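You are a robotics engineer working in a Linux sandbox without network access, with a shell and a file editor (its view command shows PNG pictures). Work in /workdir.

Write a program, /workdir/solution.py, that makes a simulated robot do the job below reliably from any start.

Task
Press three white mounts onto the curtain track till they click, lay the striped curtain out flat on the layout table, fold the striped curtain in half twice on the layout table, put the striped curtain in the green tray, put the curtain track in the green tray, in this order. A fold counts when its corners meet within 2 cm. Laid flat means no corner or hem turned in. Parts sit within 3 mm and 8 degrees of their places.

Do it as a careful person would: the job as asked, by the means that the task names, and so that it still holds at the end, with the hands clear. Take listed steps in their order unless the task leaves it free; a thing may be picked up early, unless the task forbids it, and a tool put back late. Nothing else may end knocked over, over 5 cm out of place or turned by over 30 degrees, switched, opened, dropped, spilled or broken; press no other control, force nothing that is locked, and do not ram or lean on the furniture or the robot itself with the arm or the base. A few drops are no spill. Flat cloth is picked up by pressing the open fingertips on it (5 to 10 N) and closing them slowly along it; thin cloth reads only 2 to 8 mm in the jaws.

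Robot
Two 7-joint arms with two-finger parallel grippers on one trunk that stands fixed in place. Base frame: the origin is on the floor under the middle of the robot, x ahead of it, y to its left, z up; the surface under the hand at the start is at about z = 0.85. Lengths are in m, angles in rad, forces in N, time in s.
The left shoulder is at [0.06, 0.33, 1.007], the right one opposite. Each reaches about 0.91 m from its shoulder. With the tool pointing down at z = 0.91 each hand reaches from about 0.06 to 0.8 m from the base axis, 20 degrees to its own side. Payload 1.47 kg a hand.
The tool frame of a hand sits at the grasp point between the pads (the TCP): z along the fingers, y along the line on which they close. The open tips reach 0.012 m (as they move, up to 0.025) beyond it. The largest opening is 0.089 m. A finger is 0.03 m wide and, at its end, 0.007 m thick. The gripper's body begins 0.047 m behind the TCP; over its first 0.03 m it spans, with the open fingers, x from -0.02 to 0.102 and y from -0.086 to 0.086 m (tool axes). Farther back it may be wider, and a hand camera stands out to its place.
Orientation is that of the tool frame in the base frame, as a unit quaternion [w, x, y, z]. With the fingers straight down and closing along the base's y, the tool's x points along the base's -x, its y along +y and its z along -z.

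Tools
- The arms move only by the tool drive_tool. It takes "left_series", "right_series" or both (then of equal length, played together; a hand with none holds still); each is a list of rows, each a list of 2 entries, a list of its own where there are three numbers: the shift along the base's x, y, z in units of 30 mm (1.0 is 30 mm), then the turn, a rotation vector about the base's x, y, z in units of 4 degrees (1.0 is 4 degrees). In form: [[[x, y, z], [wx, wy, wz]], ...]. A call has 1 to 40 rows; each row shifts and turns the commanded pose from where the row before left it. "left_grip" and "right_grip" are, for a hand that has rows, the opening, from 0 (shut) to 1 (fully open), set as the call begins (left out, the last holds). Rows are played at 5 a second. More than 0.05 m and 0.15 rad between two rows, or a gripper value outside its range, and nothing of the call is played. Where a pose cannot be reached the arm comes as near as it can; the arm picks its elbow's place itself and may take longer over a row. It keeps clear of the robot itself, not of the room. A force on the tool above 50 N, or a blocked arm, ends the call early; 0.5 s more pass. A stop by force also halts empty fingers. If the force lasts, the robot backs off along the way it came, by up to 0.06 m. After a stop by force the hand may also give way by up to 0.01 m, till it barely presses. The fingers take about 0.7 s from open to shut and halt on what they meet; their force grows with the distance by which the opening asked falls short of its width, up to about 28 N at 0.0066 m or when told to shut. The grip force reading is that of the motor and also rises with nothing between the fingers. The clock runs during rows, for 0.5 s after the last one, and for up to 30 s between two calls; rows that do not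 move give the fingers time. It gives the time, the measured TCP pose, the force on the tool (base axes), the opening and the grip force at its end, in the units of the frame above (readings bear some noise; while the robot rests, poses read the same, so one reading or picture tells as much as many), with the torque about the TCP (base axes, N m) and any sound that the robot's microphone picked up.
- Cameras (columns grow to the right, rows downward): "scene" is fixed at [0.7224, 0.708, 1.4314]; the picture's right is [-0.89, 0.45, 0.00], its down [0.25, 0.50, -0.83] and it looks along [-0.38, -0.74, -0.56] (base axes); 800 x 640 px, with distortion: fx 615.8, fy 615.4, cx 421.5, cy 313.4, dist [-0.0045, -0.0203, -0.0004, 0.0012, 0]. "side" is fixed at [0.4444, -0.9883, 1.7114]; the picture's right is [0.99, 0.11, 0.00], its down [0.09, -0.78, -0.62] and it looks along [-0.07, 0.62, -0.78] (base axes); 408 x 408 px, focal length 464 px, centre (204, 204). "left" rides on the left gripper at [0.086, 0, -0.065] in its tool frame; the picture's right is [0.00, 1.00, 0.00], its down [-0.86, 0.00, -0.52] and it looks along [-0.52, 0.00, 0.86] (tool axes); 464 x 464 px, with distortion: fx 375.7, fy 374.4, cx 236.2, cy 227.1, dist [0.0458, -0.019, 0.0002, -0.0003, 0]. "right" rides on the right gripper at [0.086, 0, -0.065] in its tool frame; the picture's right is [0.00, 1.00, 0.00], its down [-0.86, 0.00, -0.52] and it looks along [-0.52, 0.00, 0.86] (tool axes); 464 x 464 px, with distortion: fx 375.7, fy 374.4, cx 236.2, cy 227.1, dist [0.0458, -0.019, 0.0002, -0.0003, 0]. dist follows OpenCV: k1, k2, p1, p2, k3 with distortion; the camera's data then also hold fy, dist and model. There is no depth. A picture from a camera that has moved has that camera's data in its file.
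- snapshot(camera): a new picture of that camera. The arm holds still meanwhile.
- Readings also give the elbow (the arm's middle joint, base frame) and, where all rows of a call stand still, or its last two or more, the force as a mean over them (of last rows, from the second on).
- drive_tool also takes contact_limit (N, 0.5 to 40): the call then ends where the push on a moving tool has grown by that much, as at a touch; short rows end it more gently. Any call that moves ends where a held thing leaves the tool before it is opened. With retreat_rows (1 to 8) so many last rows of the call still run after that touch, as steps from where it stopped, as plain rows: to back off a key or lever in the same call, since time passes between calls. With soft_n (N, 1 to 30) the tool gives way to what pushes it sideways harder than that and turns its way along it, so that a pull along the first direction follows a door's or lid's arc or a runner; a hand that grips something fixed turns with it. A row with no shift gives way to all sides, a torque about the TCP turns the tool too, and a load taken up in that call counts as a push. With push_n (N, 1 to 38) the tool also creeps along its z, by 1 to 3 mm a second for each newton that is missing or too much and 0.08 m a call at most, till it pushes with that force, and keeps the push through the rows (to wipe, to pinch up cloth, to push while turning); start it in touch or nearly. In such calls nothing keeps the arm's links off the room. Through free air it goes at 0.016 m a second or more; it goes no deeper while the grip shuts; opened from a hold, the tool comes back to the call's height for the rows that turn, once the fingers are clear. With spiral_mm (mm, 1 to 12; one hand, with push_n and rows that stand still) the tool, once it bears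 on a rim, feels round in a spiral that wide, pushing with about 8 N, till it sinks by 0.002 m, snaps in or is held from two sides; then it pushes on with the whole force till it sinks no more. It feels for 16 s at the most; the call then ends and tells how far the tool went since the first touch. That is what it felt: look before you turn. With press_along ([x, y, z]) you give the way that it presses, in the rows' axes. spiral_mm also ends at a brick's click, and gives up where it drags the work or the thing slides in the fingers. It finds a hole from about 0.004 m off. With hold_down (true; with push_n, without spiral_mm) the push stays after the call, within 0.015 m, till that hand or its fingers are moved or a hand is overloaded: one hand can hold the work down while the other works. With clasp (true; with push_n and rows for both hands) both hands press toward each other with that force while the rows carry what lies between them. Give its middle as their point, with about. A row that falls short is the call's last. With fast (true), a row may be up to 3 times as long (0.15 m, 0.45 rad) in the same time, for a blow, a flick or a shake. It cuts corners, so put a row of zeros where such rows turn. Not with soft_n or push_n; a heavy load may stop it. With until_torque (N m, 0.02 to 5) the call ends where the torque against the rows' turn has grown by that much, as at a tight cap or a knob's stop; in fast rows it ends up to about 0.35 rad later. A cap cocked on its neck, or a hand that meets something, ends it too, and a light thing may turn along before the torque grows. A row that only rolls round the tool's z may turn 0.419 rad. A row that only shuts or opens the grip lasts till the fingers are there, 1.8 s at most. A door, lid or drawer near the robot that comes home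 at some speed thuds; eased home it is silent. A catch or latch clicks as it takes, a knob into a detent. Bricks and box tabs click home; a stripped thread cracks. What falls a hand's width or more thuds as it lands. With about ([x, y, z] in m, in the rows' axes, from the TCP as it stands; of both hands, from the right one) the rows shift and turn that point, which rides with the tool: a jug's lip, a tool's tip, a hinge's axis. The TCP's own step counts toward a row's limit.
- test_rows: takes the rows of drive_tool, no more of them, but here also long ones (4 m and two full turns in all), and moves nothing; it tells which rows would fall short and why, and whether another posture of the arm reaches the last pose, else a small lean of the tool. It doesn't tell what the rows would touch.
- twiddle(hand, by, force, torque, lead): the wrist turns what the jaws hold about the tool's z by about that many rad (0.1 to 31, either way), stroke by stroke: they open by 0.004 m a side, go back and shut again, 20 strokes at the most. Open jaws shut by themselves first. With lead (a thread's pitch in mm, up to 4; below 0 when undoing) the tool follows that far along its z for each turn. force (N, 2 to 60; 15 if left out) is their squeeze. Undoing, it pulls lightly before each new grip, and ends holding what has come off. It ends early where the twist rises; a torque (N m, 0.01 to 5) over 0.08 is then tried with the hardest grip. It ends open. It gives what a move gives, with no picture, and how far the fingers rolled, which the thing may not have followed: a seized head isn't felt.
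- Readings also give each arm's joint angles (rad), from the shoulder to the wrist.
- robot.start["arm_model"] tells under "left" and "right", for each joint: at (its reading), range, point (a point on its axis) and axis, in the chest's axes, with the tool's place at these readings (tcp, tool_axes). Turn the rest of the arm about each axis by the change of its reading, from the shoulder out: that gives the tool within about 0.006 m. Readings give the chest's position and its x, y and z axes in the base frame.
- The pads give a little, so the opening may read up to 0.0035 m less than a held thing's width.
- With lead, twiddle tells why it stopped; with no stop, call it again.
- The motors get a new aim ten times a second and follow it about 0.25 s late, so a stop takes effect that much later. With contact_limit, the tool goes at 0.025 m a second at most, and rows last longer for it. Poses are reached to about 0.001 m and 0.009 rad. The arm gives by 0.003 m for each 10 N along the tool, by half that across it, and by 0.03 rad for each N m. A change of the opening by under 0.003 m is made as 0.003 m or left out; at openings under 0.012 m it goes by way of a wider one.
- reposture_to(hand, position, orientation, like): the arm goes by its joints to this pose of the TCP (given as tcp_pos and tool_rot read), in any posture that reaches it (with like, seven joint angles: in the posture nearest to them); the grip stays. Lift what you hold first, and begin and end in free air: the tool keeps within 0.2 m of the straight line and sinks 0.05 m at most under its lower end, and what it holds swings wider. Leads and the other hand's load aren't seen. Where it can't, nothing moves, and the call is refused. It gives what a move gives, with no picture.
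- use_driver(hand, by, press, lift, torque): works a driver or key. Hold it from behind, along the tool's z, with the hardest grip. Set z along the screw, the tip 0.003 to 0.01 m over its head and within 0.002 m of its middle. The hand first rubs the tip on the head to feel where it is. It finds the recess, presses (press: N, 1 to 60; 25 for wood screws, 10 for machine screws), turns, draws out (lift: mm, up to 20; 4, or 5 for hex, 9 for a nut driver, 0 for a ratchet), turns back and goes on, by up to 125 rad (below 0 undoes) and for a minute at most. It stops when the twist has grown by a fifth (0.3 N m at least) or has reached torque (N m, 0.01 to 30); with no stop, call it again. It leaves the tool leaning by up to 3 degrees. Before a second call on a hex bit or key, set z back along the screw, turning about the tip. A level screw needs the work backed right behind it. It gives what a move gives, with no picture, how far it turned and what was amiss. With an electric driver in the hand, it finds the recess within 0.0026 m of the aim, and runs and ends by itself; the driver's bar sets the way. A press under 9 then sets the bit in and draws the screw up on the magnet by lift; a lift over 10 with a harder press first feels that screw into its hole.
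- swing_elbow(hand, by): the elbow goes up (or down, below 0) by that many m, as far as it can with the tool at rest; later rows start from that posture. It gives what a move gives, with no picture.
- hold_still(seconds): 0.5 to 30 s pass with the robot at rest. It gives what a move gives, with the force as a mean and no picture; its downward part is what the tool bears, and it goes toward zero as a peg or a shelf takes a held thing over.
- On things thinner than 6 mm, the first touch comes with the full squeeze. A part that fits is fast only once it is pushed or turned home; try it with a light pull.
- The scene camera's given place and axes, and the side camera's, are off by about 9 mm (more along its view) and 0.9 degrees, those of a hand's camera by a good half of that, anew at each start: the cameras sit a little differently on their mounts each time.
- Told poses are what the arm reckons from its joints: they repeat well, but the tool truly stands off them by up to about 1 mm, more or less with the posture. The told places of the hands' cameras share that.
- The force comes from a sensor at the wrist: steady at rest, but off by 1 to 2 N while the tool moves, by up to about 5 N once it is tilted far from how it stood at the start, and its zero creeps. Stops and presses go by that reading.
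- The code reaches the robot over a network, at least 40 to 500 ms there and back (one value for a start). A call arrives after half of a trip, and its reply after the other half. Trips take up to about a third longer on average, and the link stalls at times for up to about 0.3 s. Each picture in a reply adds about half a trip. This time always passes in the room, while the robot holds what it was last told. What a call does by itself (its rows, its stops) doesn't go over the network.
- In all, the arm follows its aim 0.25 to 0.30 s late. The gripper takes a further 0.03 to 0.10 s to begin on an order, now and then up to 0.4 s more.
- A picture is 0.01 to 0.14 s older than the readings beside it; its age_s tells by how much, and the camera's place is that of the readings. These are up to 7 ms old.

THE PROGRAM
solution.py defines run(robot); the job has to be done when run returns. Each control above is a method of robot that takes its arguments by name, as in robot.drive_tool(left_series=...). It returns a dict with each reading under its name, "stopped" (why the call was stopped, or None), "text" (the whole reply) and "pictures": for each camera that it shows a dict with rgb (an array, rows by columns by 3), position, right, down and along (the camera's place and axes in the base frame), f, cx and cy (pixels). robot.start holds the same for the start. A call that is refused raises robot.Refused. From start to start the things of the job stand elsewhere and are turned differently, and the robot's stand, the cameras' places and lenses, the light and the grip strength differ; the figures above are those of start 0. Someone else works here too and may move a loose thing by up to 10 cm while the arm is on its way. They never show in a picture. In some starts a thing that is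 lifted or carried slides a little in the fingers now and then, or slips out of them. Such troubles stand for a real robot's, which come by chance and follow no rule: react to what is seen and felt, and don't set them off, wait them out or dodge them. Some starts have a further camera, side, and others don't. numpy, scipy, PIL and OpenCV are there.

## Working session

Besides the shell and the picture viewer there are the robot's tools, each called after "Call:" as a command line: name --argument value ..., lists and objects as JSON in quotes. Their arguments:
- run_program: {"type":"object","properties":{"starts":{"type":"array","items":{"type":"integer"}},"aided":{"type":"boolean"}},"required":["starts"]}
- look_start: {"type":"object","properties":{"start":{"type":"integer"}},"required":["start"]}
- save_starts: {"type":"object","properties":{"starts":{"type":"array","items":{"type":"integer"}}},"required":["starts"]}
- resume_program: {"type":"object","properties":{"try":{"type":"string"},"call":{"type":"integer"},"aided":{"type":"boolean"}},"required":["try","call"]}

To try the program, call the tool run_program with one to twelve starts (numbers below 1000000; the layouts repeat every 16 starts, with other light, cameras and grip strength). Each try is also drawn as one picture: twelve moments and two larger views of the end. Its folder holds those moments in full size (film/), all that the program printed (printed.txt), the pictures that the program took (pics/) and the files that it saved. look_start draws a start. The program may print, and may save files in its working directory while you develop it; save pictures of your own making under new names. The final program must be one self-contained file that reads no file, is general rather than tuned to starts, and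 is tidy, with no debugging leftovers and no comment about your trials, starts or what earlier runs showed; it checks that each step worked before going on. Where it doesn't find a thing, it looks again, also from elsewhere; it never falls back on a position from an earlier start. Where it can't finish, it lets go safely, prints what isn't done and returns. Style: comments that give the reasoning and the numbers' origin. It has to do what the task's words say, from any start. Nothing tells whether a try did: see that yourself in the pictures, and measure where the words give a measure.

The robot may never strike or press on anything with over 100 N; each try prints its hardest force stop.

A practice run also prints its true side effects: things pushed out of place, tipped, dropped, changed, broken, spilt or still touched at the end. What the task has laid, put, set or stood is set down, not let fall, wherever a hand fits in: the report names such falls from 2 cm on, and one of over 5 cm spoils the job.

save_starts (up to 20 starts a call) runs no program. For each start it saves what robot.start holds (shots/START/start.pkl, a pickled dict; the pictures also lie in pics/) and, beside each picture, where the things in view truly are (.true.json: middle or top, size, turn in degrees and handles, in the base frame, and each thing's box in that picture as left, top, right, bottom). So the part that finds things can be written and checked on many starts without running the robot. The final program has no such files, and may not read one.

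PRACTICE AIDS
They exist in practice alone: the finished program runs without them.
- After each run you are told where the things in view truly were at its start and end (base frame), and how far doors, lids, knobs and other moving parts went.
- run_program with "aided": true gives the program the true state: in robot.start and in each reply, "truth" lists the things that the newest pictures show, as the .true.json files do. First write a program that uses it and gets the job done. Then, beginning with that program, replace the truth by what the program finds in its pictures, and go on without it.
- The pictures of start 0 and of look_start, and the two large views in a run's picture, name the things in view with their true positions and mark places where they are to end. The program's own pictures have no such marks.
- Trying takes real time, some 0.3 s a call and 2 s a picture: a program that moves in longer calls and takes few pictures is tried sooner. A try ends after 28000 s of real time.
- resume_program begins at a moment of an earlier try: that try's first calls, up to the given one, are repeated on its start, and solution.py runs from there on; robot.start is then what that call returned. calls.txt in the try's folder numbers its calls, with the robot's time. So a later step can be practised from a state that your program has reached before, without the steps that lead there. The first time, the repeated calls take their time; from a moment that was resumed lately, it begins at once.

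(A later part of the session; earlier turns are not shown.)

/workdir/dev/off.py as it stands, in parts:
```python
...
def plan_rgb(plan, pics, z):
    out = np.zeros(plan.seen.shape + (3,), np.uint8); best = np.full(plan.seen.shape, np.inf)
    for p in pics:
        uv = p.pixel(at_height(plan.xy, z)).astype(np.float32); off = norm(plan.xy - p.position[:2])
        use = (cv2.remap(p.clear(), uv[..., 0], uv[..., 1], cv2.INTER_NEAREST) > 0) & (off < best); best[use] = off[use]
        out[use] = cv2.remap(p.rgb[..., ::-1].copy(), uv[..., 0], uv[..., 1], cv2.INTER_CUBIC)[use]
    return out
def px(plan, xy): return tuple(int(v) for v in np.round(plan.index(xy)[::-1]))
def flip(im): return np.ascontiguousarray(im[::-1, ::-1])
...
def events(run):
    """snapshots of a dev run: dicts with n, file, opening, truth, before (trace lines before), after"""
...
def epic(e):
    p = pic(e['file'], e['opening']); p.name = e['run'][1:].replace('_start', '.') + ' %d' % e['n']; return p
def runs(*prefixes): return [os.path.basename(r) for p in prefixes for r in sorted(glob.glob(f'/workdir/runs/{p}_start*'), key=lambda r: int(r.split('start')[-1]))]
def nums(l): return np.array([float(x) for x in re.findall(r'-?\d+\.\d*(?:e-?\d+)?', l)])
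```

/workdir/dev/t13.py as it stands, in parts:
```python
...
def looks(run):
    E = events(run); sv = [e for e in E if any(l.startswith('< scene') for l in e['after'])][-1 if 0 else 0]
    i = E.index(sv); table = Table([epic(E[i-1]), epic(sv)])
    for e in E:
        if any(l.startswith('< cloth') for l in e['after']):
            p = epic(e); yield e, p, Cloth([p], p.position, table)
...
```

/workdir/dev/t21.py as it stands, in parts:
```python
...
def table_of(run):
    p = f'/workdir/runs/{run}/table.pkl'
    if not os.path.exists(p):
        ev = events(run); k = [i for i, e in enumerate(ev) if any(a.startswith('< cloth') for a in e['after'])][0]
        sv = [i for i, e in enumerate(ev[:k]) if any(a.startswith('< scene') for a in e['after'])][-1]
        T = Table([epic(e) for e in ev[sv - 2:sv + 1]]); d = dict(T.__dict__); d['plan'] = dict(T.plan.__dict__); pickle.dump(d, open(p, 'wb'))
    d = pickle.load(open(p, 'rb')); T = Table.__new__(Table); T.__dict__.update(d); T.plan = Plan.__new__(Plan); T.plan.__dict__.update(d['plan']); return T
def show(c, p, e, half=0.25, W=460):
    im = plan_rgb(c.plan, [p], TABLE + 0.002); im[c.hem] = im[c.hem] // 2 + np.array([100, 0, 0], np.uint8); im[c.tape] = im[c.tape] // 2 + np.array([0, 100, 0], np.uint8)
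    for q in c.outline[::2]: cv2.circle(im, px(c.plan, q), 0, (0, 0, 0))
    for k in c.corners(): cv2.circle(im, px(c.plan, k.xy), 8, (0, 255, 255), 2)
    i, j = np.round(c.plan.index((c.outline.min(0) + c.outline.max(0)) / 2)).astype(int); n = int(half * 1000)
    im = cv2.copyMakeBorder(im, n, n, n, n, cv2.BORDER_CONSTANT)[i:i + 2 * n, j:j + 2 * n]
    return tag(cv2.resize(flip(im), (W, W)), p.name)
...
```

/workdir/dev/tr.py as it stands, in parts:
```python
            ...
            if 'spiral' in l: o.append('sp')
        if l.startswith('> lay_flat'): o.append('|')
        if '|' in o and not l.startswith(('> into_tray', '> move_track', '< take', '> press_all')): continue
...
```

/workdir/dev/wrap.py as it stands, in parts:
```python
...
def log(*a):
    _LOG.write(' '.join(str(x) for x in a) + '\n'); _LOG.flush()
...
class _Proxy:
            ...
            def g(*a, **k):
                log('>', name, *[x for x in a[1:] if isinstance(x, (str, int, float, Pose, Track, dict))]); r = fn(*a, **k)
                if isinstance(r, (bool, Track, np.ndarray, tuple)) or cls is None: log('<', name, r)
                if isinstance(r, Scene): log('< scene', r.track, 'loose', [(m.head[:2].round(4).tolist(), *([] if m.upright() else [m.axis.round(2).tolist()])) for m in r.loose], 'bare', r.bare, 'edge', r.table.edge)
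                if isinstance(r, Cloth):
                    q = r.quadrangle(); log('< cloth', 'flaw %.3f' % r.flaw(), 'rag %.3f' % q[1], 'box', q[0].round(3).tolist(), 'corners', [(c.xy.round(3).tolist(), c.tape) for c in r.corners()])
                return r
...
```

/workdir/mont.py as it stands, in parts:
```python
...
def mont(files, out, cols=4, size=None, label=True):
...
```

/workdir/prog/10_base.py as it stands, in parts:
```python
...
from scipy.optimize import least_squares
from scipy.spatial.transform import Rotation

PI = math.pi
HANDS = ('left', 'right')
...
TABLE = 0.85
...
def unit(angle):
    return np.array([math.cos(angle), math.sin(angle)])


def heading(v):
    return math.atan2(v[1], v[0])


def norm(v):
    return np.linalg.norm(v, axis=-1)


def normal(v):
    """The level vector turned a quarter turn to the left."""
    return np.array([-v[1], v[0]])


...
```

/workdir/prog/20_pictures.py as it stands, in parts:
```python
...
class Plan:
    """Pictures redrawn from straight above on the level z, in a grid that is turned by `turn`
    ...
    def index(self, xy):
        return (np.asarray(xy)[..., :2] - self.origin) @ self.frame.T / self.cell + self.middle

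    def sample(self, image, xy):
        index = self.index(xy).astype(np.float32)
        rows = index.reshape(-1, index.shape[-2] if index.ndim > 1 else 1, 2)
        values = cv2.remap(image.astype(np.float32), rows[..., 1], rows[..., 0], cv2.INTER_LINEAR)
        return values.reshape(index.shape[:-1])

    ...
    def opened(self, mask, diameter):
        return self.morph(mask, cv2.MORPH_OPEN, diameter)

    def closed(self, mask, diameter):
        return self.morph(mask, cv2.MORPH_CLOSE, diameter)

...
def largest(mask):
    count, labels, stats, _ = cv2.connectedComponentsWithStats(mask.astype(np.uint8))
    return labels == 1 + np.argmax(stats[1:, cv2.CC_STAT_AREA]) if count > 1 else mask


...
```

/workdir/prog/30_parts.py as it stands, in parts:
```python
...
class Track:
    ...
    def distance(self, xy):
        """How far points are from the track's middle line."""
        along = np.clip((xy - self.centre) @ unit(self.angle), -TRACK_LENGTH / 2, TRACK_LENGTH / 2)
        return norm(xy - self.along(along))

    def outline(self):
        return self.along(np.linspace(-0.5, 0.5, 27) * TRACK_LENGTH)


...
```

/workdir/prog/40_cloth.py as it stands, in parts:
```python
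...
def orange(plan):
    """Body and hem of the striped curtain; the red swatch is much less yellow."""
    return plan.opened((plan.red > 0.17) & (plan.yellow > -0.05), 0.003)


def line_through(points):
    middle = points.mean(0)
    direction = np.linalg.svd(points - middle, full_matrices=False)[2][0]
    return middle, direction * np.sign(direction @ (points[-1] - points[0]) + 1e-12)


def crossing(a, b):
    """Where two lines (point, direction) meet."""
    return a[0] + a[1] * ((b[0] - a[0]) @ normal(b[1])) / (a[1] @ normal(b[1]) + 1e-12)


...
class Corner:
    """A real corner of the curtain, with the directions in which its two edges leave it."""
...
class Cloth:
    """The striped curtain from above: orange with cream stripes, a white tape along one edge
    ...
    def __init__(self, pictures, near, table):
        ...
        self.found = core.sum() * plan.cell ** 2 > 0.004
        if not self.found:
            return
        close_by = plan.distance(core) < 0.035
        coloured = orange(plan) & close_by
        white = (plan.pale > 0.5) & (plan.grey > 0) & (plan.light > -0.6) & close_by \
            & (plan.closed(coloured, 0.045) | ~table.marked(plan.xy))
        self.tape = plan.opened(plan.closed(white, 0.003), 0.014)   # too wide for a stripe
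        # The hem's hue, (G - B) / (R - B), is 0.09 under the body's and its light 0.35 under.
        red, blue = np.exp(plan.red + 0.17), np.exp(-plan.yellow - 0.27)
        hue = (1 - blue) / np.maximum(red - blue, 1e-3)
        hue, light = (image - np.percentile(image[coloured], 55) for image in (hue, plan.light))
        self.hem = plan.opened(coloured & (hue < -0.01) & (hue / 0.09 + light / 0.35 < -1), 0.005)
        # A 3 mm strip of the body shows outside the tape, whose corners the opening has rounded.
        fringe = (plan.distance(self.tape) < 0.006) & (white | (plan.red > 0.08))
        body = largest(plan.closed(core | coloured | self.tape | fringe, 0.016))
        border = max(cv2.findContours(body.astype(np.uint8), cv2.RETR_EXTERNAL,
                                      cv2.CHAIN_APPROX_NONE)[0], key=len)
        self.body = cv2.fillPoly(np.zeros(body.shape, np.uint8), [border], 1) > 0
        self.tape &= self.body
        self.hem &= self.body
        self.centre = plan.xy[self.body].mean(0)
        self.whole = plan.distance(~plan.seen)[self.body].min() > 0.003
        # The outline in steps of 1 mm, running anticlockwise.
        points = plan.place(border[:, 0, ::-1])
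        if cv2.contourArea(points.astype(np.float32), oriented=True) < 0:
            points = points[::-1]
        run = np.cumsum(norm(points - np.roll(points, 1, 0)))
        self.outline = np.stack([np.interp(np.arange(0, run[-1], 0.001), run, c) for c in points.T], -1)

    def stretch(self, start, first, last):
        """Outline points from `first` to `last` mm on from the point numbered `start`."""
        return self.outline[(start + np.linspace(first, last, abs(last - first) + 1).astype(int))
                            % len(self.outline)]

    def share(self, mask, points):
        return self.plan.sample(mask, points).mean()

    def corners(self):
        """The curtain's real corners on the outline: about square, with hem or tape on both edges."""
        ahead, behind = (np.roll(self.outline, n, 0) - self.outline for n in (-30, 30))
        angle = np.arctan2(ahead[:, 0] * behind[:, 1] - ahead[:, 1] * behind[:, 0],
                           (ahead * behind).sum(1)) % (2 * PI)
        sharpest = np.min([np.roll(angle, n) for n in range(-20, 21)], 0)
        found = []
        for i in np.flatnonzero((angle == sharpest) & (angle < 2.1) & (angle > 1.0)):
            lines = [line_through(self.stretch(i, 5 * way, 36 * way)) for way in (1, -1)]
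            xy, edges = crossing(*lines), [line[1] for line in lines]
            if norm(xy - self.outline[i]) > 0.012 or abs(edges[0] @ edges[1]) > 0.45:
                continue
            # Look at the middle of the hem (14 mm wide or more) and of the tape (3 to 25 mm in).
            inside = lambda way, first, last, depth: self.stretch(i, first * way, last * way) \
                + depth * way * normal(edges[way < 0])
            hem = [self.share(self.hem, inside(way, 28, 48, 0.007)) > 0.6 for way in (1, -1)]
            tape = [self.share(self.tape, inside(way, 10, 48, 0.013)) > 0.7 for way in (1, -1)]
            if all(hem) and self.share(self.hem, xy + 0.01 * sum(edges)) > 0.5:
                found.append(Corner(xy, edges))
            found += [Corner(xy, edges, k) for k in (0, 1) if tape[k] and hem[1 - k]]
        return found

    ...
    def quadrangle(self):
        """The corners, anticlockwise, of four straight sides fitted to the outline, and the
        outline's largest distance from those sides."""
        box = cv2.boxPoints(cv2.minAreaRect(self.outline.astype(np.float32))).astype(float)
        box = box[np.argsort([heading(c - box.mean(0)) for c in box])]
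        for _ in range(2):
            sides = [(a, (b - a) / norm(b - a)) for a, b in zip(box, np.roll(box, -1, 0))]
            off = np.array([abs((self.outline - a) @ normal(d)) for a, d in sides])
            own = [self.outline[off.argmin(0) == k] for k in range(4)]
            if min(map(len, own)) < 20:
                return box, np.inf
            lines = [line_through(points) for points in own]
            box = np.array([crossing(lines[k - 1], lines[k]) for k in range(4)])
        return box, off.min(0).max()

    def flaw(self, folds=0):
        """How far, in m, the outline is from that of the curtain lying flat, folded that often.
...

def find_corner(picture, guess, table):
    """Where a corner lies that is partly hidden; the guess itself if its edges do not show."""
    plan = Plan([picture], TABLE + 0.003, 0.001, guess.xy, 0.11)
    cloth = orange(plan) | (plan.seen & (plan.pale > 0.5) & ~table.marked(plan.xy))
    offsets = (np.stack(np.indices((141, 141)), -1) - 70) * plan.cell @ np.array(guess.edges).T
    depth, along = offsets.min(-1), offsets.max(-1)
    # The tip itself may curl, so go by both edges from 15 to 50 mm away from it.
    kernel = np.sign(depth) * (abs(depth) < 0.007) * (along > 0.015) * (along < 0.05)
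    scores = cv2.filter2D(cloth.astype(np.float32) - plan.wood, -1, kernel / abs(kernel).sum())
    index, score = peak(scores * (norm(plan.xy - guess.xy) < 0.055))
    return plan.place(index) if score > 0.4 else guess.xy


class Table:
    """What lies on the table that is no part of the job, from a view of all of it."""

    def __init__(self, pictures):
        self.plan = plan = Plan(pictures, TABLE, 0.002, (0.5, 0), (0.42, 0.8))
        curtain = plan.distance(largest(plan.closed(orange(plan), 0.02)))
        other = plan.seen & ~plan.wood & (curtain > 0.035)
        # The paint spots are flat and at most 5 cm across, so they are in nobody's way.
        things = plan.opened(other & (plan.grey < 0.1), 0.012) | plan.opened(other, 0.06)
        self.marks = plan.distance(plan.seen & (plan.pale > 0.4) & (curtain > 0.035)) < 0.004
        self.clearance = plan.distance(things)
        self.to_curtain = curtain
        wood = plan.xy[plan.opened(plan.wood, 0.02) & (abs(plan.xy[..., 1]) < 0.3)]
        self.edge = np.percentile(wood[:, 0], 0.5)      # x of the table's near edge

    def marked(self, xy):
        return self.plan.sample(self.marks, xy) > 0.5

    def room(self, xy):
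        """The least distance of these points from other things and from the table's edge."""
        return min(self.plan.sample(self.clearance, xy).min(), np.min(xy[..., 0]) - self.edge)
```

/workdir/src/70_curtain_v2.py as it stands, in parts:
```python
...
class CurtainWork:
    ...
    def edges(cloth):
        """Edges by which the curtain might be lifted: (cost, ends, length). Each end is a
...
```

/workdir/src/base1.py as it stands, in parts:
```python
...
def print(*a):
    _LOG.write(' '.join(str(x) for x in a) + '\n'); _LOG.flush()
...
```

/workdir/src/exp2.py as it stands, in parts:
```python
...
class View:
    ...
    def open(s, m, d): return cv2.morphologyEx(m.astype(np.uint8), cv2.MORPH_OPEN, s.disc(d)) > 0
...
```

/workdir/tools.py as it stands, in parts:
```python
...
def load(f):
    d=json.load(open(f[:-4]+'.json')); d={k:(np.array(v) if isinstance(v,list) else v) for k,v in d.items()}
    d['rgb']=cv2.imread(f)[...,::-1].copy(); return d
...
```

View /workdir/view/m.png

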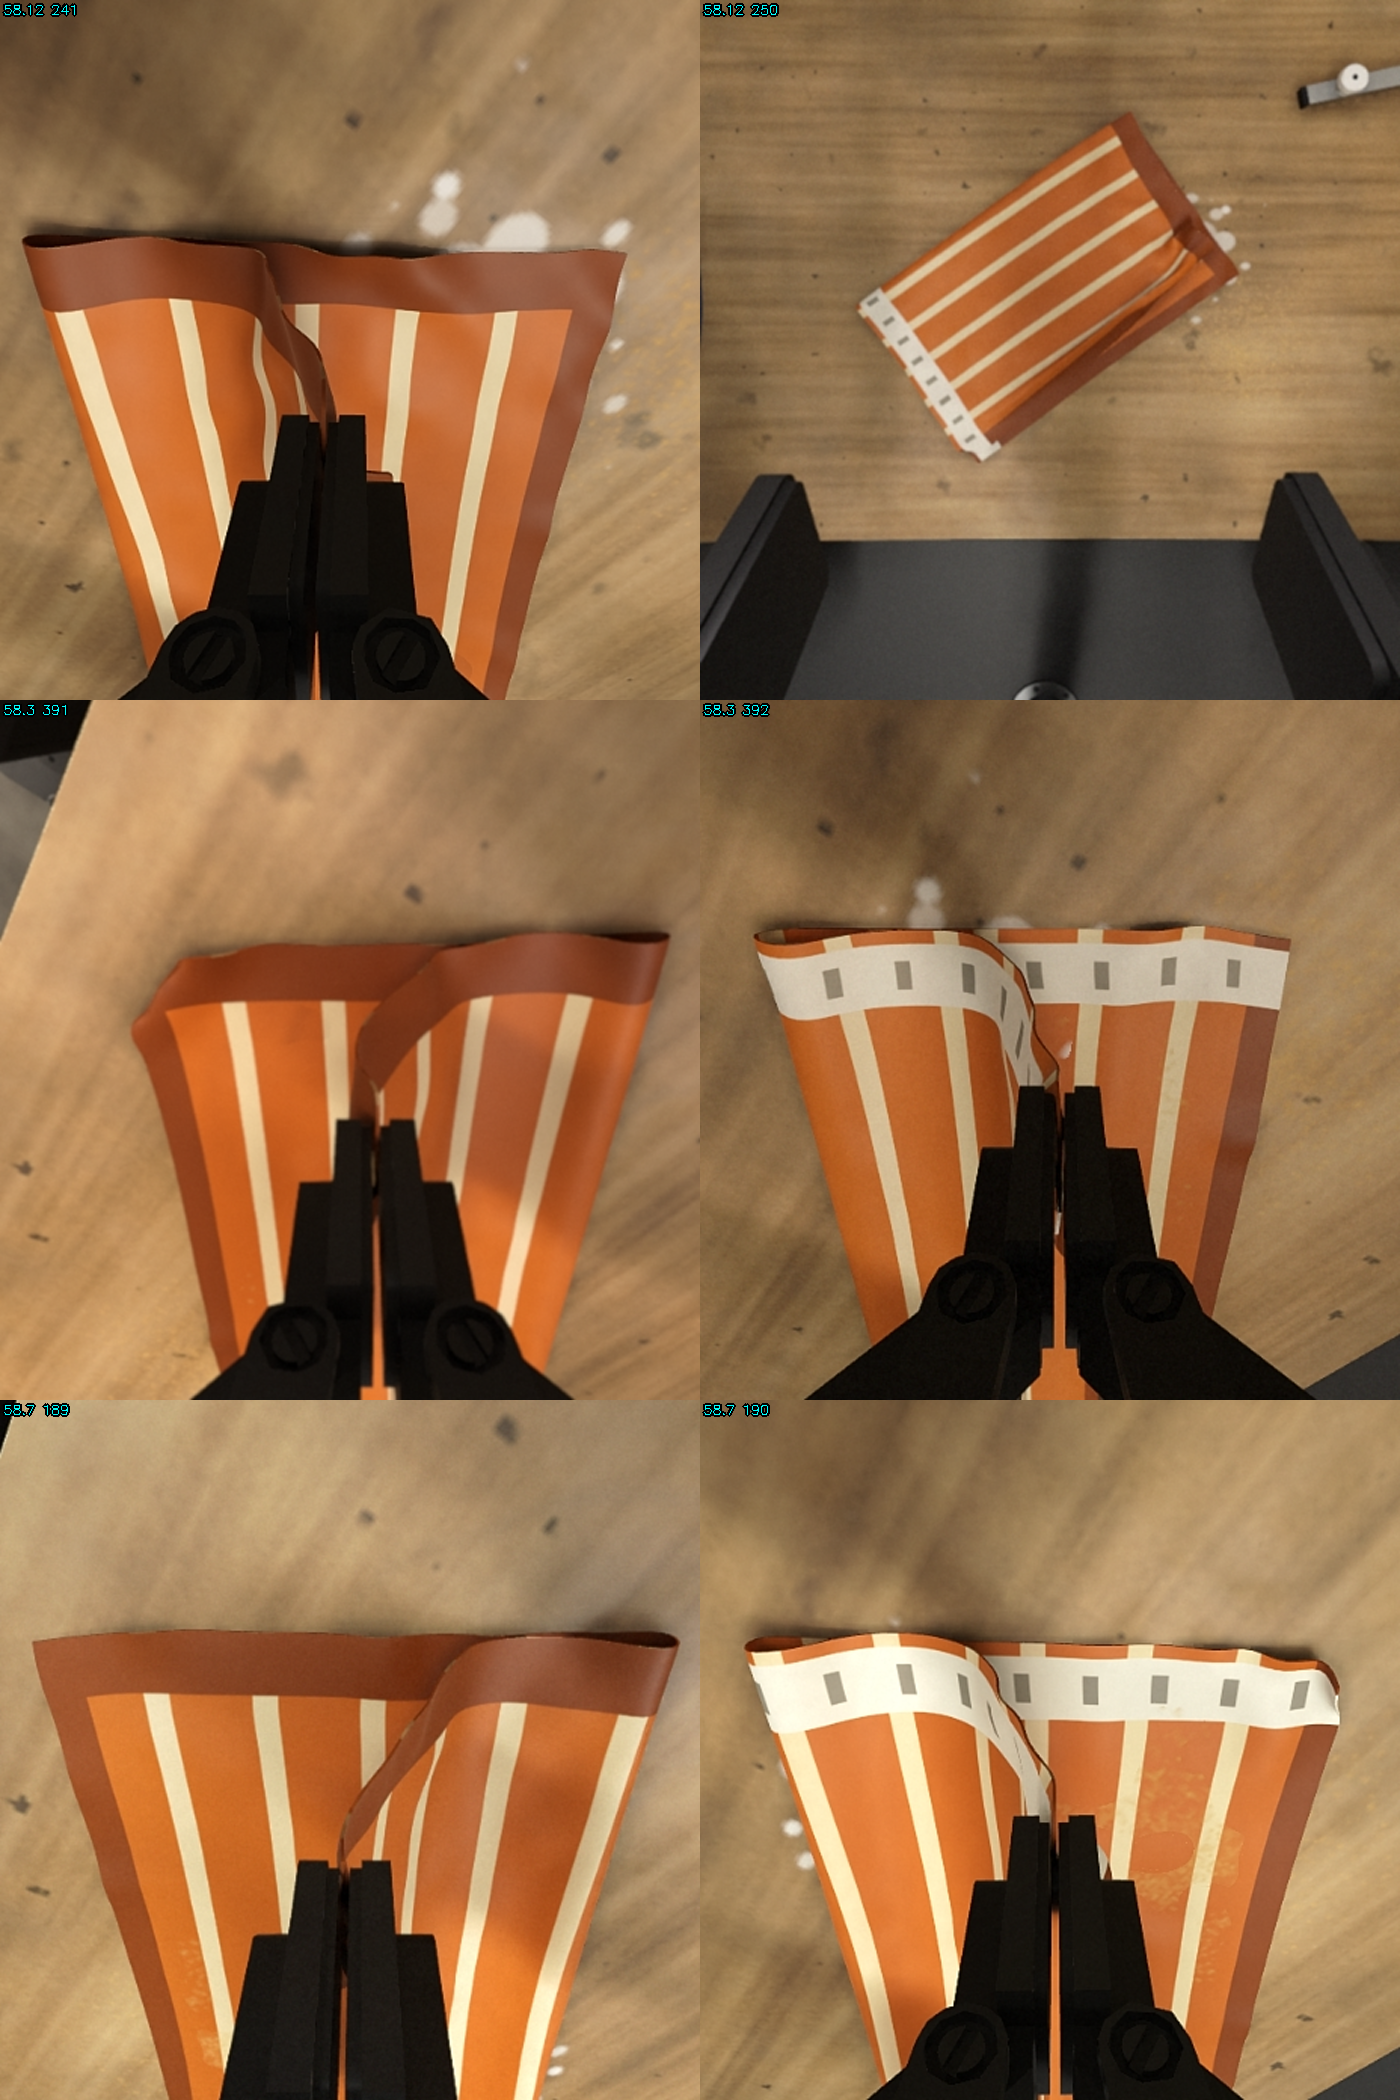

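```bash
cd /workdir; python3 - <<'EOF'
s = open('prog/40_cloth.py').read()
a = s.index("        # The hem's hue, (G - B)"); b = s.index("        # A 3 mm strip")
s = s[:a] + '''        # From body to hem the hue, (G - B) / (R - B), drops by 0.09 and the light by 0.3.
        red, blue = np.exp(plan.red + 0.17), np.exp(-plan.yellow - 0.27)
        self.shade = ((1 - blue) / np.maximum(red - blue, 1e-3) / 0.09 + plan.light / 0.3) / 2
        self.coloured = coloured
''' + s[b:]
s = s.replace("        self.hem &= self.body\n", "")
s = s.replace('''for c in points.T], -1)

''', '''for c in points.T], -1)
        # Where the tape lies on paint, white on white, the outline is a guess.
        self.sure = plan.sample(plan.distance(plan.opened((plan.pale > 0.5) & table.marked(plan.xy) & ~self.body, 0.008)),
                                self.outline) > 0.006
        self.sure |= plan.sample(plan.distance(plan.opened(coloured, 0.008)), self.outline) < 0.003

''')
a = s.index("    def share(self"); b = s.index("    def corners(self)")
s = s[:a] + '''    def trim(self, start, way, inward):
        """'tape' or 'hem' if the outline shows that from this point on, else None. The hem is
        14 to 21 mm wide and the tape runs from 3 to 25 mm inside the edge."""
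        def band(image, first, last, depths):
            return self.plan.sample(image, self.stretch(start, first * way, last * way)
                                    + np.array(depths)[:, None, None] * inward)

        if band(self.tape, 10, 48, [0.013]).mean() > 0.7:
            return 'tape'
        hem, body = (25, 45, [0.005, 0.007, 0.009]), (25, 57, np.arange(0.025, 0.045, 0.002))
        plain = band(self.coloured, *body) > 0.9        # between the stripes
        if band(self.coloured, *hem).mean() > 0.7 and plain.mean() > 0.15 \\
                and np.median(band(self.shade, *body)[plain]) - np.median(band(self.shade, *hem)) > 0.55:
            return 'hem'
        return None

''' + s[b:]
a = s.index("            # Look at the middle of the hem"); b = s.index("        return found")
s = s[:a] + '''            trims = [self.trim(i, 1, normal(edges[0])), self.trim(i, -1, -normal(edges[1]))]
            if None not in trims and 'hem' in trims:
                found.append(Corner(xy, edges, trims.index('tape') if 'tape' in trims else None))
''' + s[b:]
s = s.replace('''        box = cv2.boxPoints(cv2.minAreaRect(self.outline.astype(np.float32))).astype(float)''', '''        outline = self.outline[self.sure]
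        box = cv2.boxPoints(cv2.minAreaRect(outline.astype(np.float32))).astype(float)''')
s = s.replace("abs((self.outline - a) @ normal(d))", "abs((outline - a) @ normal(d))").replace("own = [self.outline[off", "own = [outline[off")
a = s.index("def find_corner"); b = s.index("class Table")
s = s[:a] + '''def find_corner(picture, guess, table):
    """Where the two edges of a partly hidden corner meet, or None if they do not show. The
    tip itself may curl, so the edges are taken from 2 to 7 cm away from it."""
    plan = Plan([picture], TABLE + 0.003, 0.001, guess.xy, 0.17)
    paint = (plan.pale > 0.4) & table.marked(plan.xy)
    cloth = orange(plan) | plan.opened(plan.seen & (plan.pale > 0.5) & ~paint, 0.005)
    cloth = largest(plan.closed(cloth, 0.012))
    xy, steps, depths = guess.xy, np.arange(0.02, 0.07, 0.001), np.arange(-0.06, 0.06, 0.001)
    for _ in range(3):
        lines = []
        for along, inward in (guess.edges, guess.edges[::-1]):
            rays = xy + steps[:, None, None] * along + depths[:, None] * inward
            first = (plan.sample(cloth, rays) > 0.5).argmax(1)
            good = (first > 3) & (plan.sample(plan.seen, rays)[np.arange(len(steps)), first - 4] > 0.5)
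            if good.sum() < 12:
                return None
            slope = np.clip(theilslopes(depths[first[good]], steps[good])[0], -0.12, 0.12)
            depth = np.median(depths[first[good]] - slope * steps[good])
            lines.append((xy + depth * inward, along + slope * inward))
        xy = crossing(*lines)
    return xy if norm(xy - guess.xy) < 0.07 else None


''' + s[b:]
open('prog/40_cloth.py', 'w').write(s)
s = open('prog/10_base.py').read()
s = s.replace("from scipy.spatial.transform import Rotation\n", "from scipy.spatial.transform import Rotation\nfrom scipy.stats import theilslopes\n")
open('prog/10_base.py', 'w').write(s)
EOF
cd dev; sed -i 's/ im\[c.hem\] = im\[c.hem\] \/\/ 2 + np.array(\[100, 0, 0\], np.uint8);//; s/for q in c.outline\[::2\]/for q in c.outline[c.sure][::2]/' t21.py
cat > t25.py <<'EOF'
from t21 import *
# find_corner against truth; the guess is made from the hand pose as in lower_edge
for run in runs(*sys.argv[1:]):
    ev = [e for e in events(run) if any(a.startswith('< find_corner') for a in e['after'])]
    for a, b in zip(ev[::2], ev[1::2]):
        pa, pb = epic(a), epic(b); d = heading(pa.tool.p - pb.tool.p); ahead = normal(unit(d)); out = []
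        for e, p, side in ((a, pa, 1), (b, pb, -1)):
            inward = -side * unit(d); g = Corner(p.tool.p[:2] + 0.08 * ahead - 0.015 * inward, [-ahead, inward])
            xy = find_corner(p, g, table_of(run)); old = nums([x for x in e['after'] if x.startswith('< find_corner')][0])
            c = e['curtain']; c = c[c[:, 2] < 0.89][:, :2]; t = c[norm(c - g.xy).argmin()]
            f = lambda q: 'None' if q is None else '%3d %3d' % (1000 * (q - t) @ ahead, -1000 * (q - t) @ inward)
            out.append(f'{p.name} {e["stage"][:6]} guess {f(g.xy)} old {f(old)} new {f(xy)}')
        print(*out, sep=' || ')
EOF
python3 t25.py 058
```

```text
58.3 391 pinch guess  15  22 old -20  21 new  26  12 || 58.3 392 pinch guess   0   5 old   1   3 new   0   2
58.3 415 pinch guess  -2 147 old  -6 133 new  -7 133 || 58.3 416 pinch guess  19  26 old  17  24 new  14  24
58.7 189 pinch guess -22   0 old   0   3 new   0   2 || 58.7 190 pinch guess -13  15 old   9   8 new   8   4
58.7 213 pinch guess   4 200 old   1 195 new   0 195 || 58.7 214 pinch guess   9   1 old   8   0 new  -9 -15
58.7 326 pinch guess -23  -6 old   0   0 new   3  -1 || 58.7 327 pinch guess -12  22 old  10   3 new   8   0
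58.7 350 pinch guess   4 199 old   0 200 new  -1 199 || 58.7 351 pinch guess   3   3 old   2   1 new   0  -2
58.12 240 pinch guess -17  -3 old   0   3 new   0   2 || 58.12 241 pinch guess -20   6 old -44   0 new  -2 -12
58.12 264 pinch guess 109  47 old 101  47 new 102  45 || 58.12 265 pinch guess  12  -1 old   8   0 new  10   0
58.13 178 pinch guess  -2  30 old  24  17 new  23  22 || 58.13 179 pinch guess -17   7 old   1  12 new   0  10
58.13 202 pinch guess  23 175 old  22 169 new  23 169 || 58.13 203 pinch guess   3   8 old   3   5 new   2   5
58.14 212 pinch guess -14  -7 old   0   6 new  -2   5 || 58.14 213 pinch guess -11  20 old   8   8 new   6   6
58.14 236 pinch guess  12 193 old   6 191 new   7 191 || 58.14 237 pinch guess  15   0 old  12   0 new None
58.15 211 pinch guess   9  31 old  26  26 new  26  27 || 58.15 212 pinch guess -15  -4 old   0   4 new   0   4
58.15 235 pinch guess  35 174 old  35 171 new  36 168 || 58.15 236 pinch guess   7   5 old   3   3 new   3   0
```

```bash
cd /workdir/dev; cat > t26.py <<'EOF'
from t21 import *
ims = []
for spec in sys.argv[1:]:
    run, ns = spec.split(':'); a, b = run.split('.'); run = f'{int(a):03d}_start{b}'; ev = {e['n']: e for e in events(run)}
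    for n in ns.split(','):
        e = ev[int(n)]; p = epic(e); c = e['curtain']; c = c[c[:, 2] < 0.89][:, :2]; t = c[norm(c - p.tool.p[:2]).argmin()]
        plan = Plan([p], TABLE + 0.003, 0.0005, t, 0.11); im = plan_rgb(plan, [p], TABLE + 0.003)
        m = orange(plan); im[m ^ (cv2.erode(m.astype(np.uint8), None) > 0)] = (255, 0, 0); cv2.circle(im, px(plan, t), 3, (0, 255, 0))
        ims.append(tag(flip(im), p.name))
mont(ims, '/workdir/view/m.png', 3)
EOF
python3 t26.py 58.12:241 58.3:391 58.13:178
```

```text
(no output)
```

View /workdir/view/m.png

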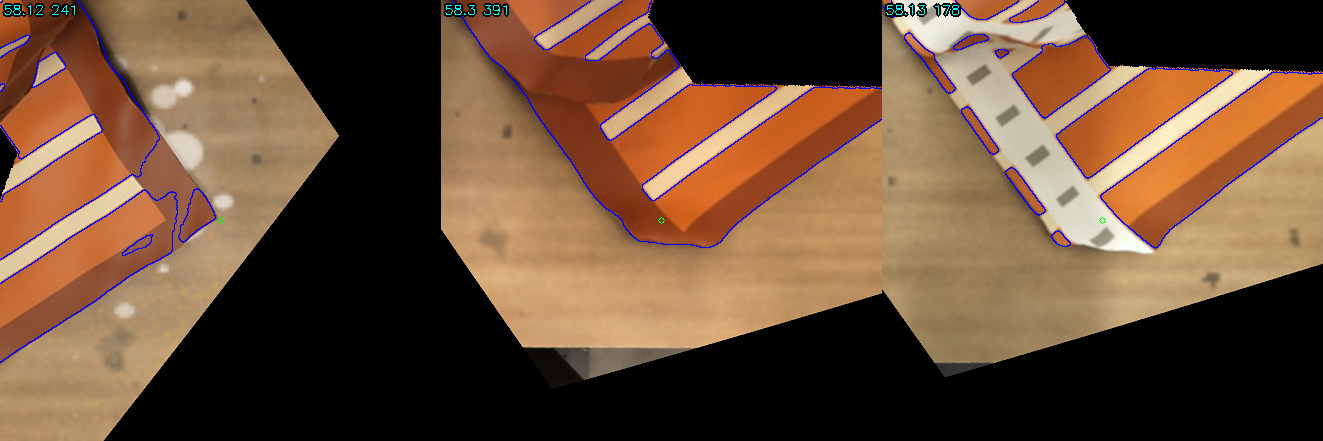

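```bash
cd /workdir/dev; cat > t27.py <<'EOF'
from t21 import *
im = np.full((500, 900, 3), 255, np.uint8); P = lambda x, y: (np.int32(100 + x * 500), np.int32(300 - y * 350))
for run in runs('058'):
    ev = events(run); ps = [epic(e) for e in ev[8:11]] + [epic(e) for e in ev if any(a.startswith('< find_corner') for a in e['after'])][:2]
    for p in ps:
        r, y = p.red[::5, ::5], p.yellow[::5, ::5]; rgb = p.rgb[::5, ::5]; k = (r > 0.1) & (p.light[::5, ::5] > -1.5)
        u, v = P(r[k], y[k]); ok = (u < 900) & (v >= 0) & (v < 500); im[v[ok], u[ok]] = rgb[k][ok][:, ::-1]
for x in np.arange(0, 1.6, 0.2): cv2.putText(im, '%.1f' % x, tuple(map(int, P(x, -0.55))), 0, 0.4, (0, 0, 0))
for y in np.arange(-0.5, 0.9, 0.1): cv2.putText(im, '%.1f' % y, tuple(map(int, P(-0.15, y))), 0, 0.4, (0, 0, 0))
cv2.line(im, tuple(map(int, P(0.17, -0.05))), tuple(map(int, P(1.5, -0.05))), (255, 0, 0))
cv2.imwrite('/workdir/view/m.png', im)
EOF
python3 t27.py
```

```text
(no output)
```

View /workdir/view/m.png

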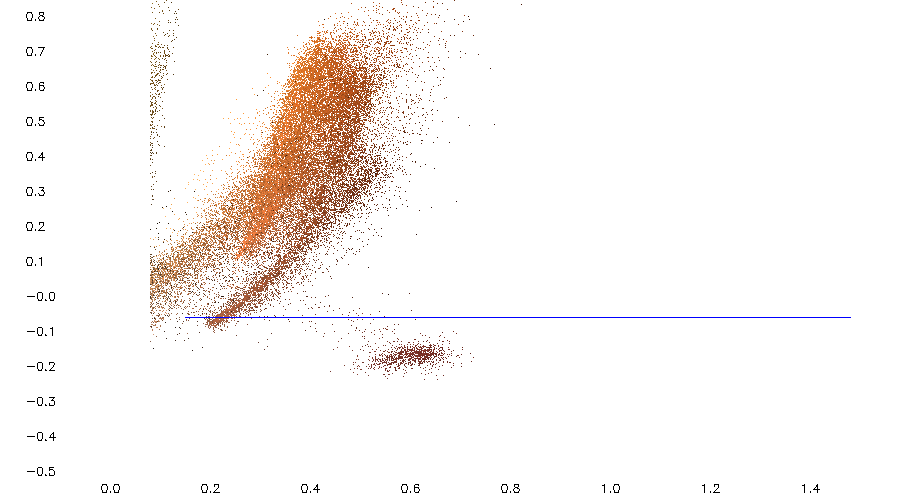

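```bash
cd /workdir; python3 - <<'EOF'
s = open('prog/40_cloth.py').read()
s = s.replace('''    """Body and hem of the striped curtain; the red swatch is much less yellow."""
    return plan.opened((plan.red > 0.17) & (plan.yellow > -0.05), 0.003)''', '''    """Body and hem of the striped curtain. Glare takes the hem's (red, yellow) down to
    (0.2, -0.07); the red swatch reads (0.6, -0.17)."""
    return plan.opened((plan.red > 0.16) & (plan.yellow > 0.4 * plan.red - 0.22), 0.003)''')
open('prog/40_cloth.py', 'w').write(s)
import re, glob
for f in sorted(glob.glob('/workdir/runs/058_*/log.txt')):
    real = 0; out = []
    for l in open(f):
        m = re.search(r't=(\d+) real (\d+)', l)
        if m: t = int(m.group(1)); real += int(m.group(2))
        if l.startswith('> lay_flat') and not out: out.append((t, real))
    print(f.split('/')[-2], out, t, real)
EOF
cd dev; python3 t25.py 058 | sed -n '1p;3p;7p;9p;11p' | cut -c1-200; cat > t28.py <<'EOF'
from t21 import *
D = pickle.load(open('/workdir/view/looks.pkl', 'rb'))
for e in D:
    old = [a for a in e['after'] if a.startswith('< cloth')][0]; fl = float(old.split()[3])
    if not (fl < 0.1 or e['n'] in (135, 139, 144, 136, 188, 169, 224, 203, 185, 165)): continue
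    p = epic(e); c = Cloth([p], e['curtain'][:, :2].mean(0), table_of(e['run']))
    print(p.name, 'flaw %.3f -> %.3f' % (fl, c.flaw()), 'unsure', (~c.sure).sum(), [(int(norm(e['curtain'][:, :2] - k.xy).argmin()), int(1000 * norm(e['curtain'][:, :2] - k.xy).min())) for k in c.corners()])
EOF
python3 t28.py
```

```text
058_start11 [(177, 383)] 489 1852
058_start12 [(225, 451)] 552 1882
058_start13 [(214, 461)] 444 1358
058_start14 [(263, 473)] 469 1320
058_start15 [(207, 431)] 684 2636
058_start16 [(294, 536)] 605 1704
058_start17 [(300, 535)] 682 2090
058_start22 [] 572 1463
058_start25 [(275, 482)] 682 2147
058_start3 [(430, 796)] 638 1843
058_start5 [(176, 440)] 606 2309
058_start7 [(208, 449)] 633 2314
58.3 391 pinch guess  15  22 old -20  21 new  26  12 || 58.3 392 pinch guess   0   5 old   1   3 new   1   2
58.7 189 pinch guess -22   0 old   0   3 new  -1   3 || 58.7 190 pinch guess -13  15 old   9   8 new   8   4
58.12 240 pinch guess -17  -3 old   0   3 new   0   2 || 58.12 241 pinch guess -20   6 old -44   0 new   0  -1
58.13 178 pinch guess  -2  30 old  24  17 new  22  22 || 58.13 179 pinch guess -17   7 old   1  12 new   1  11
58.14 212 pinch guess -14  -7 old   0   6 new  -2   5 || 58.14 213 pinch guess -11  20 old   8   8 new   6   7
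07.6 201 flaw 0.013 -> 0.011 unsure 0 [(3, 7), (0, 2), (1, 1)]
07.10 212 flaw 0.014 -> 0.009 unsure 0 [(1, 14), (0, 2), (3, 3)]
58.3 363 flaw 0.014 -> 0.014 unsure 0 [(1, 3), (2, 3), (0, 3)]
58.3 381 flaw 0.007 -> 0.008 unsure 0 [(2, 3), (1, 10), (0, 2)]
58.5 135 flaw 0.140 -> 0.136 unsure 35 [(0, 2)]
58.5 149 flaw 0.086 -> 0.086 unsure 0 [(3, 4), (0, 3)]
58.5 167 flaw 0.023 -> 0.023 unsure 0 [(1, 2), (0, 11)]
58.5 185 flaw 0.020 -> 0.020 unsure 0 [(0, 6), (1, 2), (3, 19)]
58.5 203 flaw 0.017 -> 0.017 unsure 0 [(1, 3), (0, 6), (2, 7)]
58.5 213 flaw 0.017 -> 0.018 unsure 0 [(1, 2), (0, 7)]
58.5 231 flaw 0.021 -> 0.022 unsure 0 [(0, 4), (1, 4)]
58.5 247 flaw 0.022 -> 0.022 unsure 0 [(0, 4), (2, 2)]
58.5 261 flaw 0.025 -> 0.025 unsure 0 [(0, 6), (2, 5)]
58.5 275 flaw 0.054 -> 0.055 unsure 0 [(0, 6)]
58.7 165 flaw 0.159 -> 0.160 unsure 49 [(3, 0), (0, 2)]
58.7 179 flaw 0.013 -> 0.012 unsure 0 [(0, 2), (1, 1)]
58.7 284 flaw 0.070 -> 0.070 unsure 5 [(0, 0), (1, 2)]
58.7 298 flaw 0.047 -> 0.046 unsure 0 [(1, 0), (0, 5)]
58.7 316 flaw 0.008 -> 0.008 unsure 0 [(3, 2), (0, 2), (1, 5), (2, 1)]
58.11 139 flaw 0.157 -> 0.158 unsure 0 [(0, 1), (0, 56)]
58.12 144 flaw 0.148 -> 0.139 unsure 53 [(0, 1), (0, 54)]
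58.12 212 flaw 0.072 -> 0.072 unsure 0 [(2, 3), (1, 1)]
58.12 230 flaw 0.011 -> 0.011 unsure 0 [(0, 1), (1, 1)]
58.13 136 flaw 0.166 -> 0.166 unsure 62 [(0, 1)]
58.13 150 flaw 0.049 -> 0.049 unsure 11 [(3, 6), (0, 2)]
58.13 168 flaw 0.013 -> 0.013 unsure 0 [(1, 1), (0, 11), (3, 11), (2, 5)]
58.13 188 flaw 0.121 -> 0.121 unsure 0 [(2, 6), (0, 2)]
58.14 188 flaw 0.160 -> 0.159 unsure 16 [(3, 1), (0, 1)]
58.14 202 flaw 0.010 -> 0.010 unsure 0 [(0, 1), (1, 1)]
58.15 169 flaw 0.160 -> 0.160 unsure 0 [(0, 3)]
58.15 183 flaw 0.071 -> 0.071 unsure 0 [(3, 4), (0, 3)]
58.15 201 flaw 0.012 -> 0.012 unsure 0 [(1, 0), (0, 2), (3, 13), (2, 2)]
58.16 224 flaw 0.159 -> inf unsure 102 [(0, 0)]
58.16 238 flaw 0.044 -> 0.044 unsure 116 [(0, 8)]
58.16 253 flaw 0.030 -> 0.030 unsure 0 [(0, 2), (3, 24), (1, 0)]
58.16 271 flaw 0.018 -> 0.018 unsure 0 [(1, 5), (2, 3)]
58.16 290 flaw 0.035 -> 0.037 unsure 66 [(2, 2), (1, 3)]
58.17 203 flaw 0.119 -> 0.119 unsure 0 [(0, 3)]
58.17 217 flaw 0.061 -> 0.061 unsure 0 [(3, 4), (0, 4)]
58.17 235 flaw 0.025 -> 0.022 unsure 0 [(1, 3), (0, 5), (2, 3)]
58.17 253 flaw 0.018 -> 0.018 unsure 0 [(1, 6), (3, 14)]
58.17 269 flaw 0.024 -> 0.023 unsure 0 []
58.17 279 flaw 0.026 -> 0.026 unsure 0 []
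58.17 293 flaw 0.018 -> 0.020 unsure 0 [(0, 3)]
58.17 307 flaw 0.030 -> 0.029 unsure 0 [(0, 3), (2, 18)]
58.25 185 flaw 0.140 -> 0.139 unsure 0 [(3, 4), (0, 5)]
58.25 199 flaw 0.032 -> 0.032 unsure 0 [(3, 12), (0, 6)]
58.25 215 flaw 0.029 -> 0.029 unsure 0 [(0, 9)]
58.25 229 flaw 0.028 -> 0.028 unsure 0 [(0, 6)]
58.25 243 flaw 0.029 -> 0.029 unsure 0 [(0, 4)]
58.25 255 flaw 0.081 -> 0.082 unsure 0 []
```

```bash
cd /workdir/dev; cat > t29.py <<'EOF'
from t21 import *
D = {(e['run'], e['n']): e for e in pickle.load(open('/workdir/view/looks.pkl', 'rb'))}
for r, n in ((5, 135), (13, 136), (15, 169), (14, 202)):
    e = D['058_start%d' % r, n]; p = epic(e); c = Cloth([p], e['curtain'][:, :2].mean(0), table_of(e['run']))
    i = norm(c.outline - e['curtain'][3, :2]).argmin()
    lines = [line_through(c.stretch(i, 5 * way, 36 * way)) for way in (1, -1)]; edges = [l[1] for l in lines]
    for way, inward in ((1, normal(edges[0])), (-1, -normal(edges[1]))):
        band = lambda image, first, last, depths: c.plan.sample(image, c.stretch(i, first * way, last * way) + np.array(depths)[:, None, None] * inward)
        hem, body = (25, 45, [0.005, 0.007, 0.009]), (25, 57, np.arange(0.025, 0.045, 0.002)); plain = band(c.coloured, *body) > 0.9
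        print(p.name, way, c.trim(i, way, inward), band(c.tape, 10, 48, [0.013]).mean(), band(c.coloured, *hem).mean(), plain.mean(), np.median(band(c.shade, *body)[plain]), np.median(band(c.shade, *hem)))
EOF
python3 t29.py
```

```text
58.5 135 1 None 0.4986228 0.6874535 0.34545454545454546 2.0101511 0.9521035
58.5 135 -1 tape 1.0 0.0 0.3696969696969697 1.9867785 -7.2664056
58.13 136 1 None 0.5432692 0.59244794 0.3151515151515151 2.1207693 1.1050937
58.13 136 -1 tape 1.0 0.0 0.3333333333333333 2.10144 -9.617338
58.15 169 1 None 0.511243 0.69163877 0.39090909090909093 2.0007405 0.9082439
58.15 169 -1 tape 1.0 0.0 0.38484848484848483 1.9733968 2.6403575
58.14 202 1 hem 0.34615386 0.8139881 0.5909090909090909 2.1080587 1.0714586
58.14 202 -1 tape 1.0 0.017423116 0.3939393939393939 2.1368861 2.7236927
```

```bash
cd /workdir; sed -i 's/hem, body = (25, 45, \[0.005, 0.007, 0.009\]), (25, 57,/hem, body = (32, 48, [0.005, 0.007, 0.009]), (32, 62,/; s/the tape runs from 3 to 25 mm/the tape runs from 3 to 28 mm/' prog/40_cloth.py; cd dev; python3 t28.py | cut -d' ' -f1,2,6,9- | paste - - | cut -c1-170
```

```text
07.6 201 0.011 [(3, 7), (0, 2), (1, 1), (2, 2)]	07.10 212 0.009 [(2, 3), (1, 14), (0, 2), (3, 3)]
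58.3 363 0.014 [(1, 3), (2, 3), (0, 3)]	58.3 381 0.008 [(3, 4), (2, 3), (1, 10), (0, 2)]
58.5 135 0.136 [(3, 2), (0, 2)]	58.5 149 0.086 [(3, 4), (0, 3)]
58.5 167 0.023 [(1, 2), (0, 11), (2, 4)]	58.5 185 0.020 [(0, 6), (1, 2), (2, 4), (3, 19)]
58.5 203 0.017 [(1, 3), (0, 6), (3, 24), (2, 7)]	58.5 213 0.018 [(1, 2), (0, 7), (2, 2)]
58.5 231 0.022 [(0, 4), (1, 4), (2, 4)]	58.5 247 0.022 [(0, 4), (2, 2)]
58.5 261 0.025 [(0, 6), (2, 5)]	58.5 275 0.055 [(0, 6)]
58.7 165 0.160 [(3, 0), (0, 2)]	58.7 179 0.012 [(2, 2), (0, 2), (1, 1)]
58.7 284 0.070 [(0, 0), (1, 2)]	58.7 298 0.046 [(1, 0), (0, 5)]
58.7 316 0.008 [(3, 2), (0, 2), (1, 5), (2, 1)]	58.11 139 0.158 [(3, 0), (0, 1), (0, 56)]
58.12 144 0.139 [(3, 0), (0, 1), (0, 54)]	58.12 212 0.072 [(2, 3), (1, 1)]
58.12 230 0.011 [(0, 1), (1, 1), (2, 5), (3, 12)]	58.13 136 0.166 [(3, 1), (0, 1), (1, 37)]
58.13 150 0.049 [(3, 6), (0, 2)]	58.13 168 0.013 [(1, 1), (0, 11), (3, 11), (2, 5)]
58.13 188 0.121 [(2, 6), (0, 2)]	58.14 188 0.159 [(3, 1), (0, 1)]
58.14 202 0.010 [(2, 0), (3, 4), (0, 1), (1, 1)]	58.15 169 0.160 [(3, 0), (0, 3)]
58.15 183 0.071 [(3, 4), (0, 3)]	58.15 201 0.012 [(1, 0), (0, 2), (3, 13), (2, 2)]
58.16 224 inf [(3, 0), (0, 0)]	58.16 238 0.044 [(2, 1), (0, 8)]
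58.16 253 0.030 [(0, 2), (1, 0)]	58.16 271 0.018 [(1, 5), (2, 3)]
58.16 290 0.037 [(2, 2), (1, 3)]	58.17 203 0.119 [(3, 1), (0, 3)]
58.17 217 0.061 [(3, 4), (0, 4)]	58.17 235 0.022 [(1, 3), (0, 5), (2, 3)]
58.17 253 0.018 [(1, 6), (2, 8), (3, 14)]	58.17 269 0.023 [(2, 4)]
58.17 279 0.026 [(2, 6)]	58.17 293 0.020 [(0, 3), (2, 8)]
58.17 307 0.029 [(0, 3), (2, 18)]	58.25 185 0.139 [(3, 4), (0, 5)]
58.25 199 0.032 [(3, 12), (0, 6)]	58.25 215 0.029 [(3, 13), (0, 9)]
58.25 229 0.028 [(3, 13), (0, 6)]	58.25 243 0.029 [(3, 13), (0, 4)]
58.25 255 0.082 []	
```

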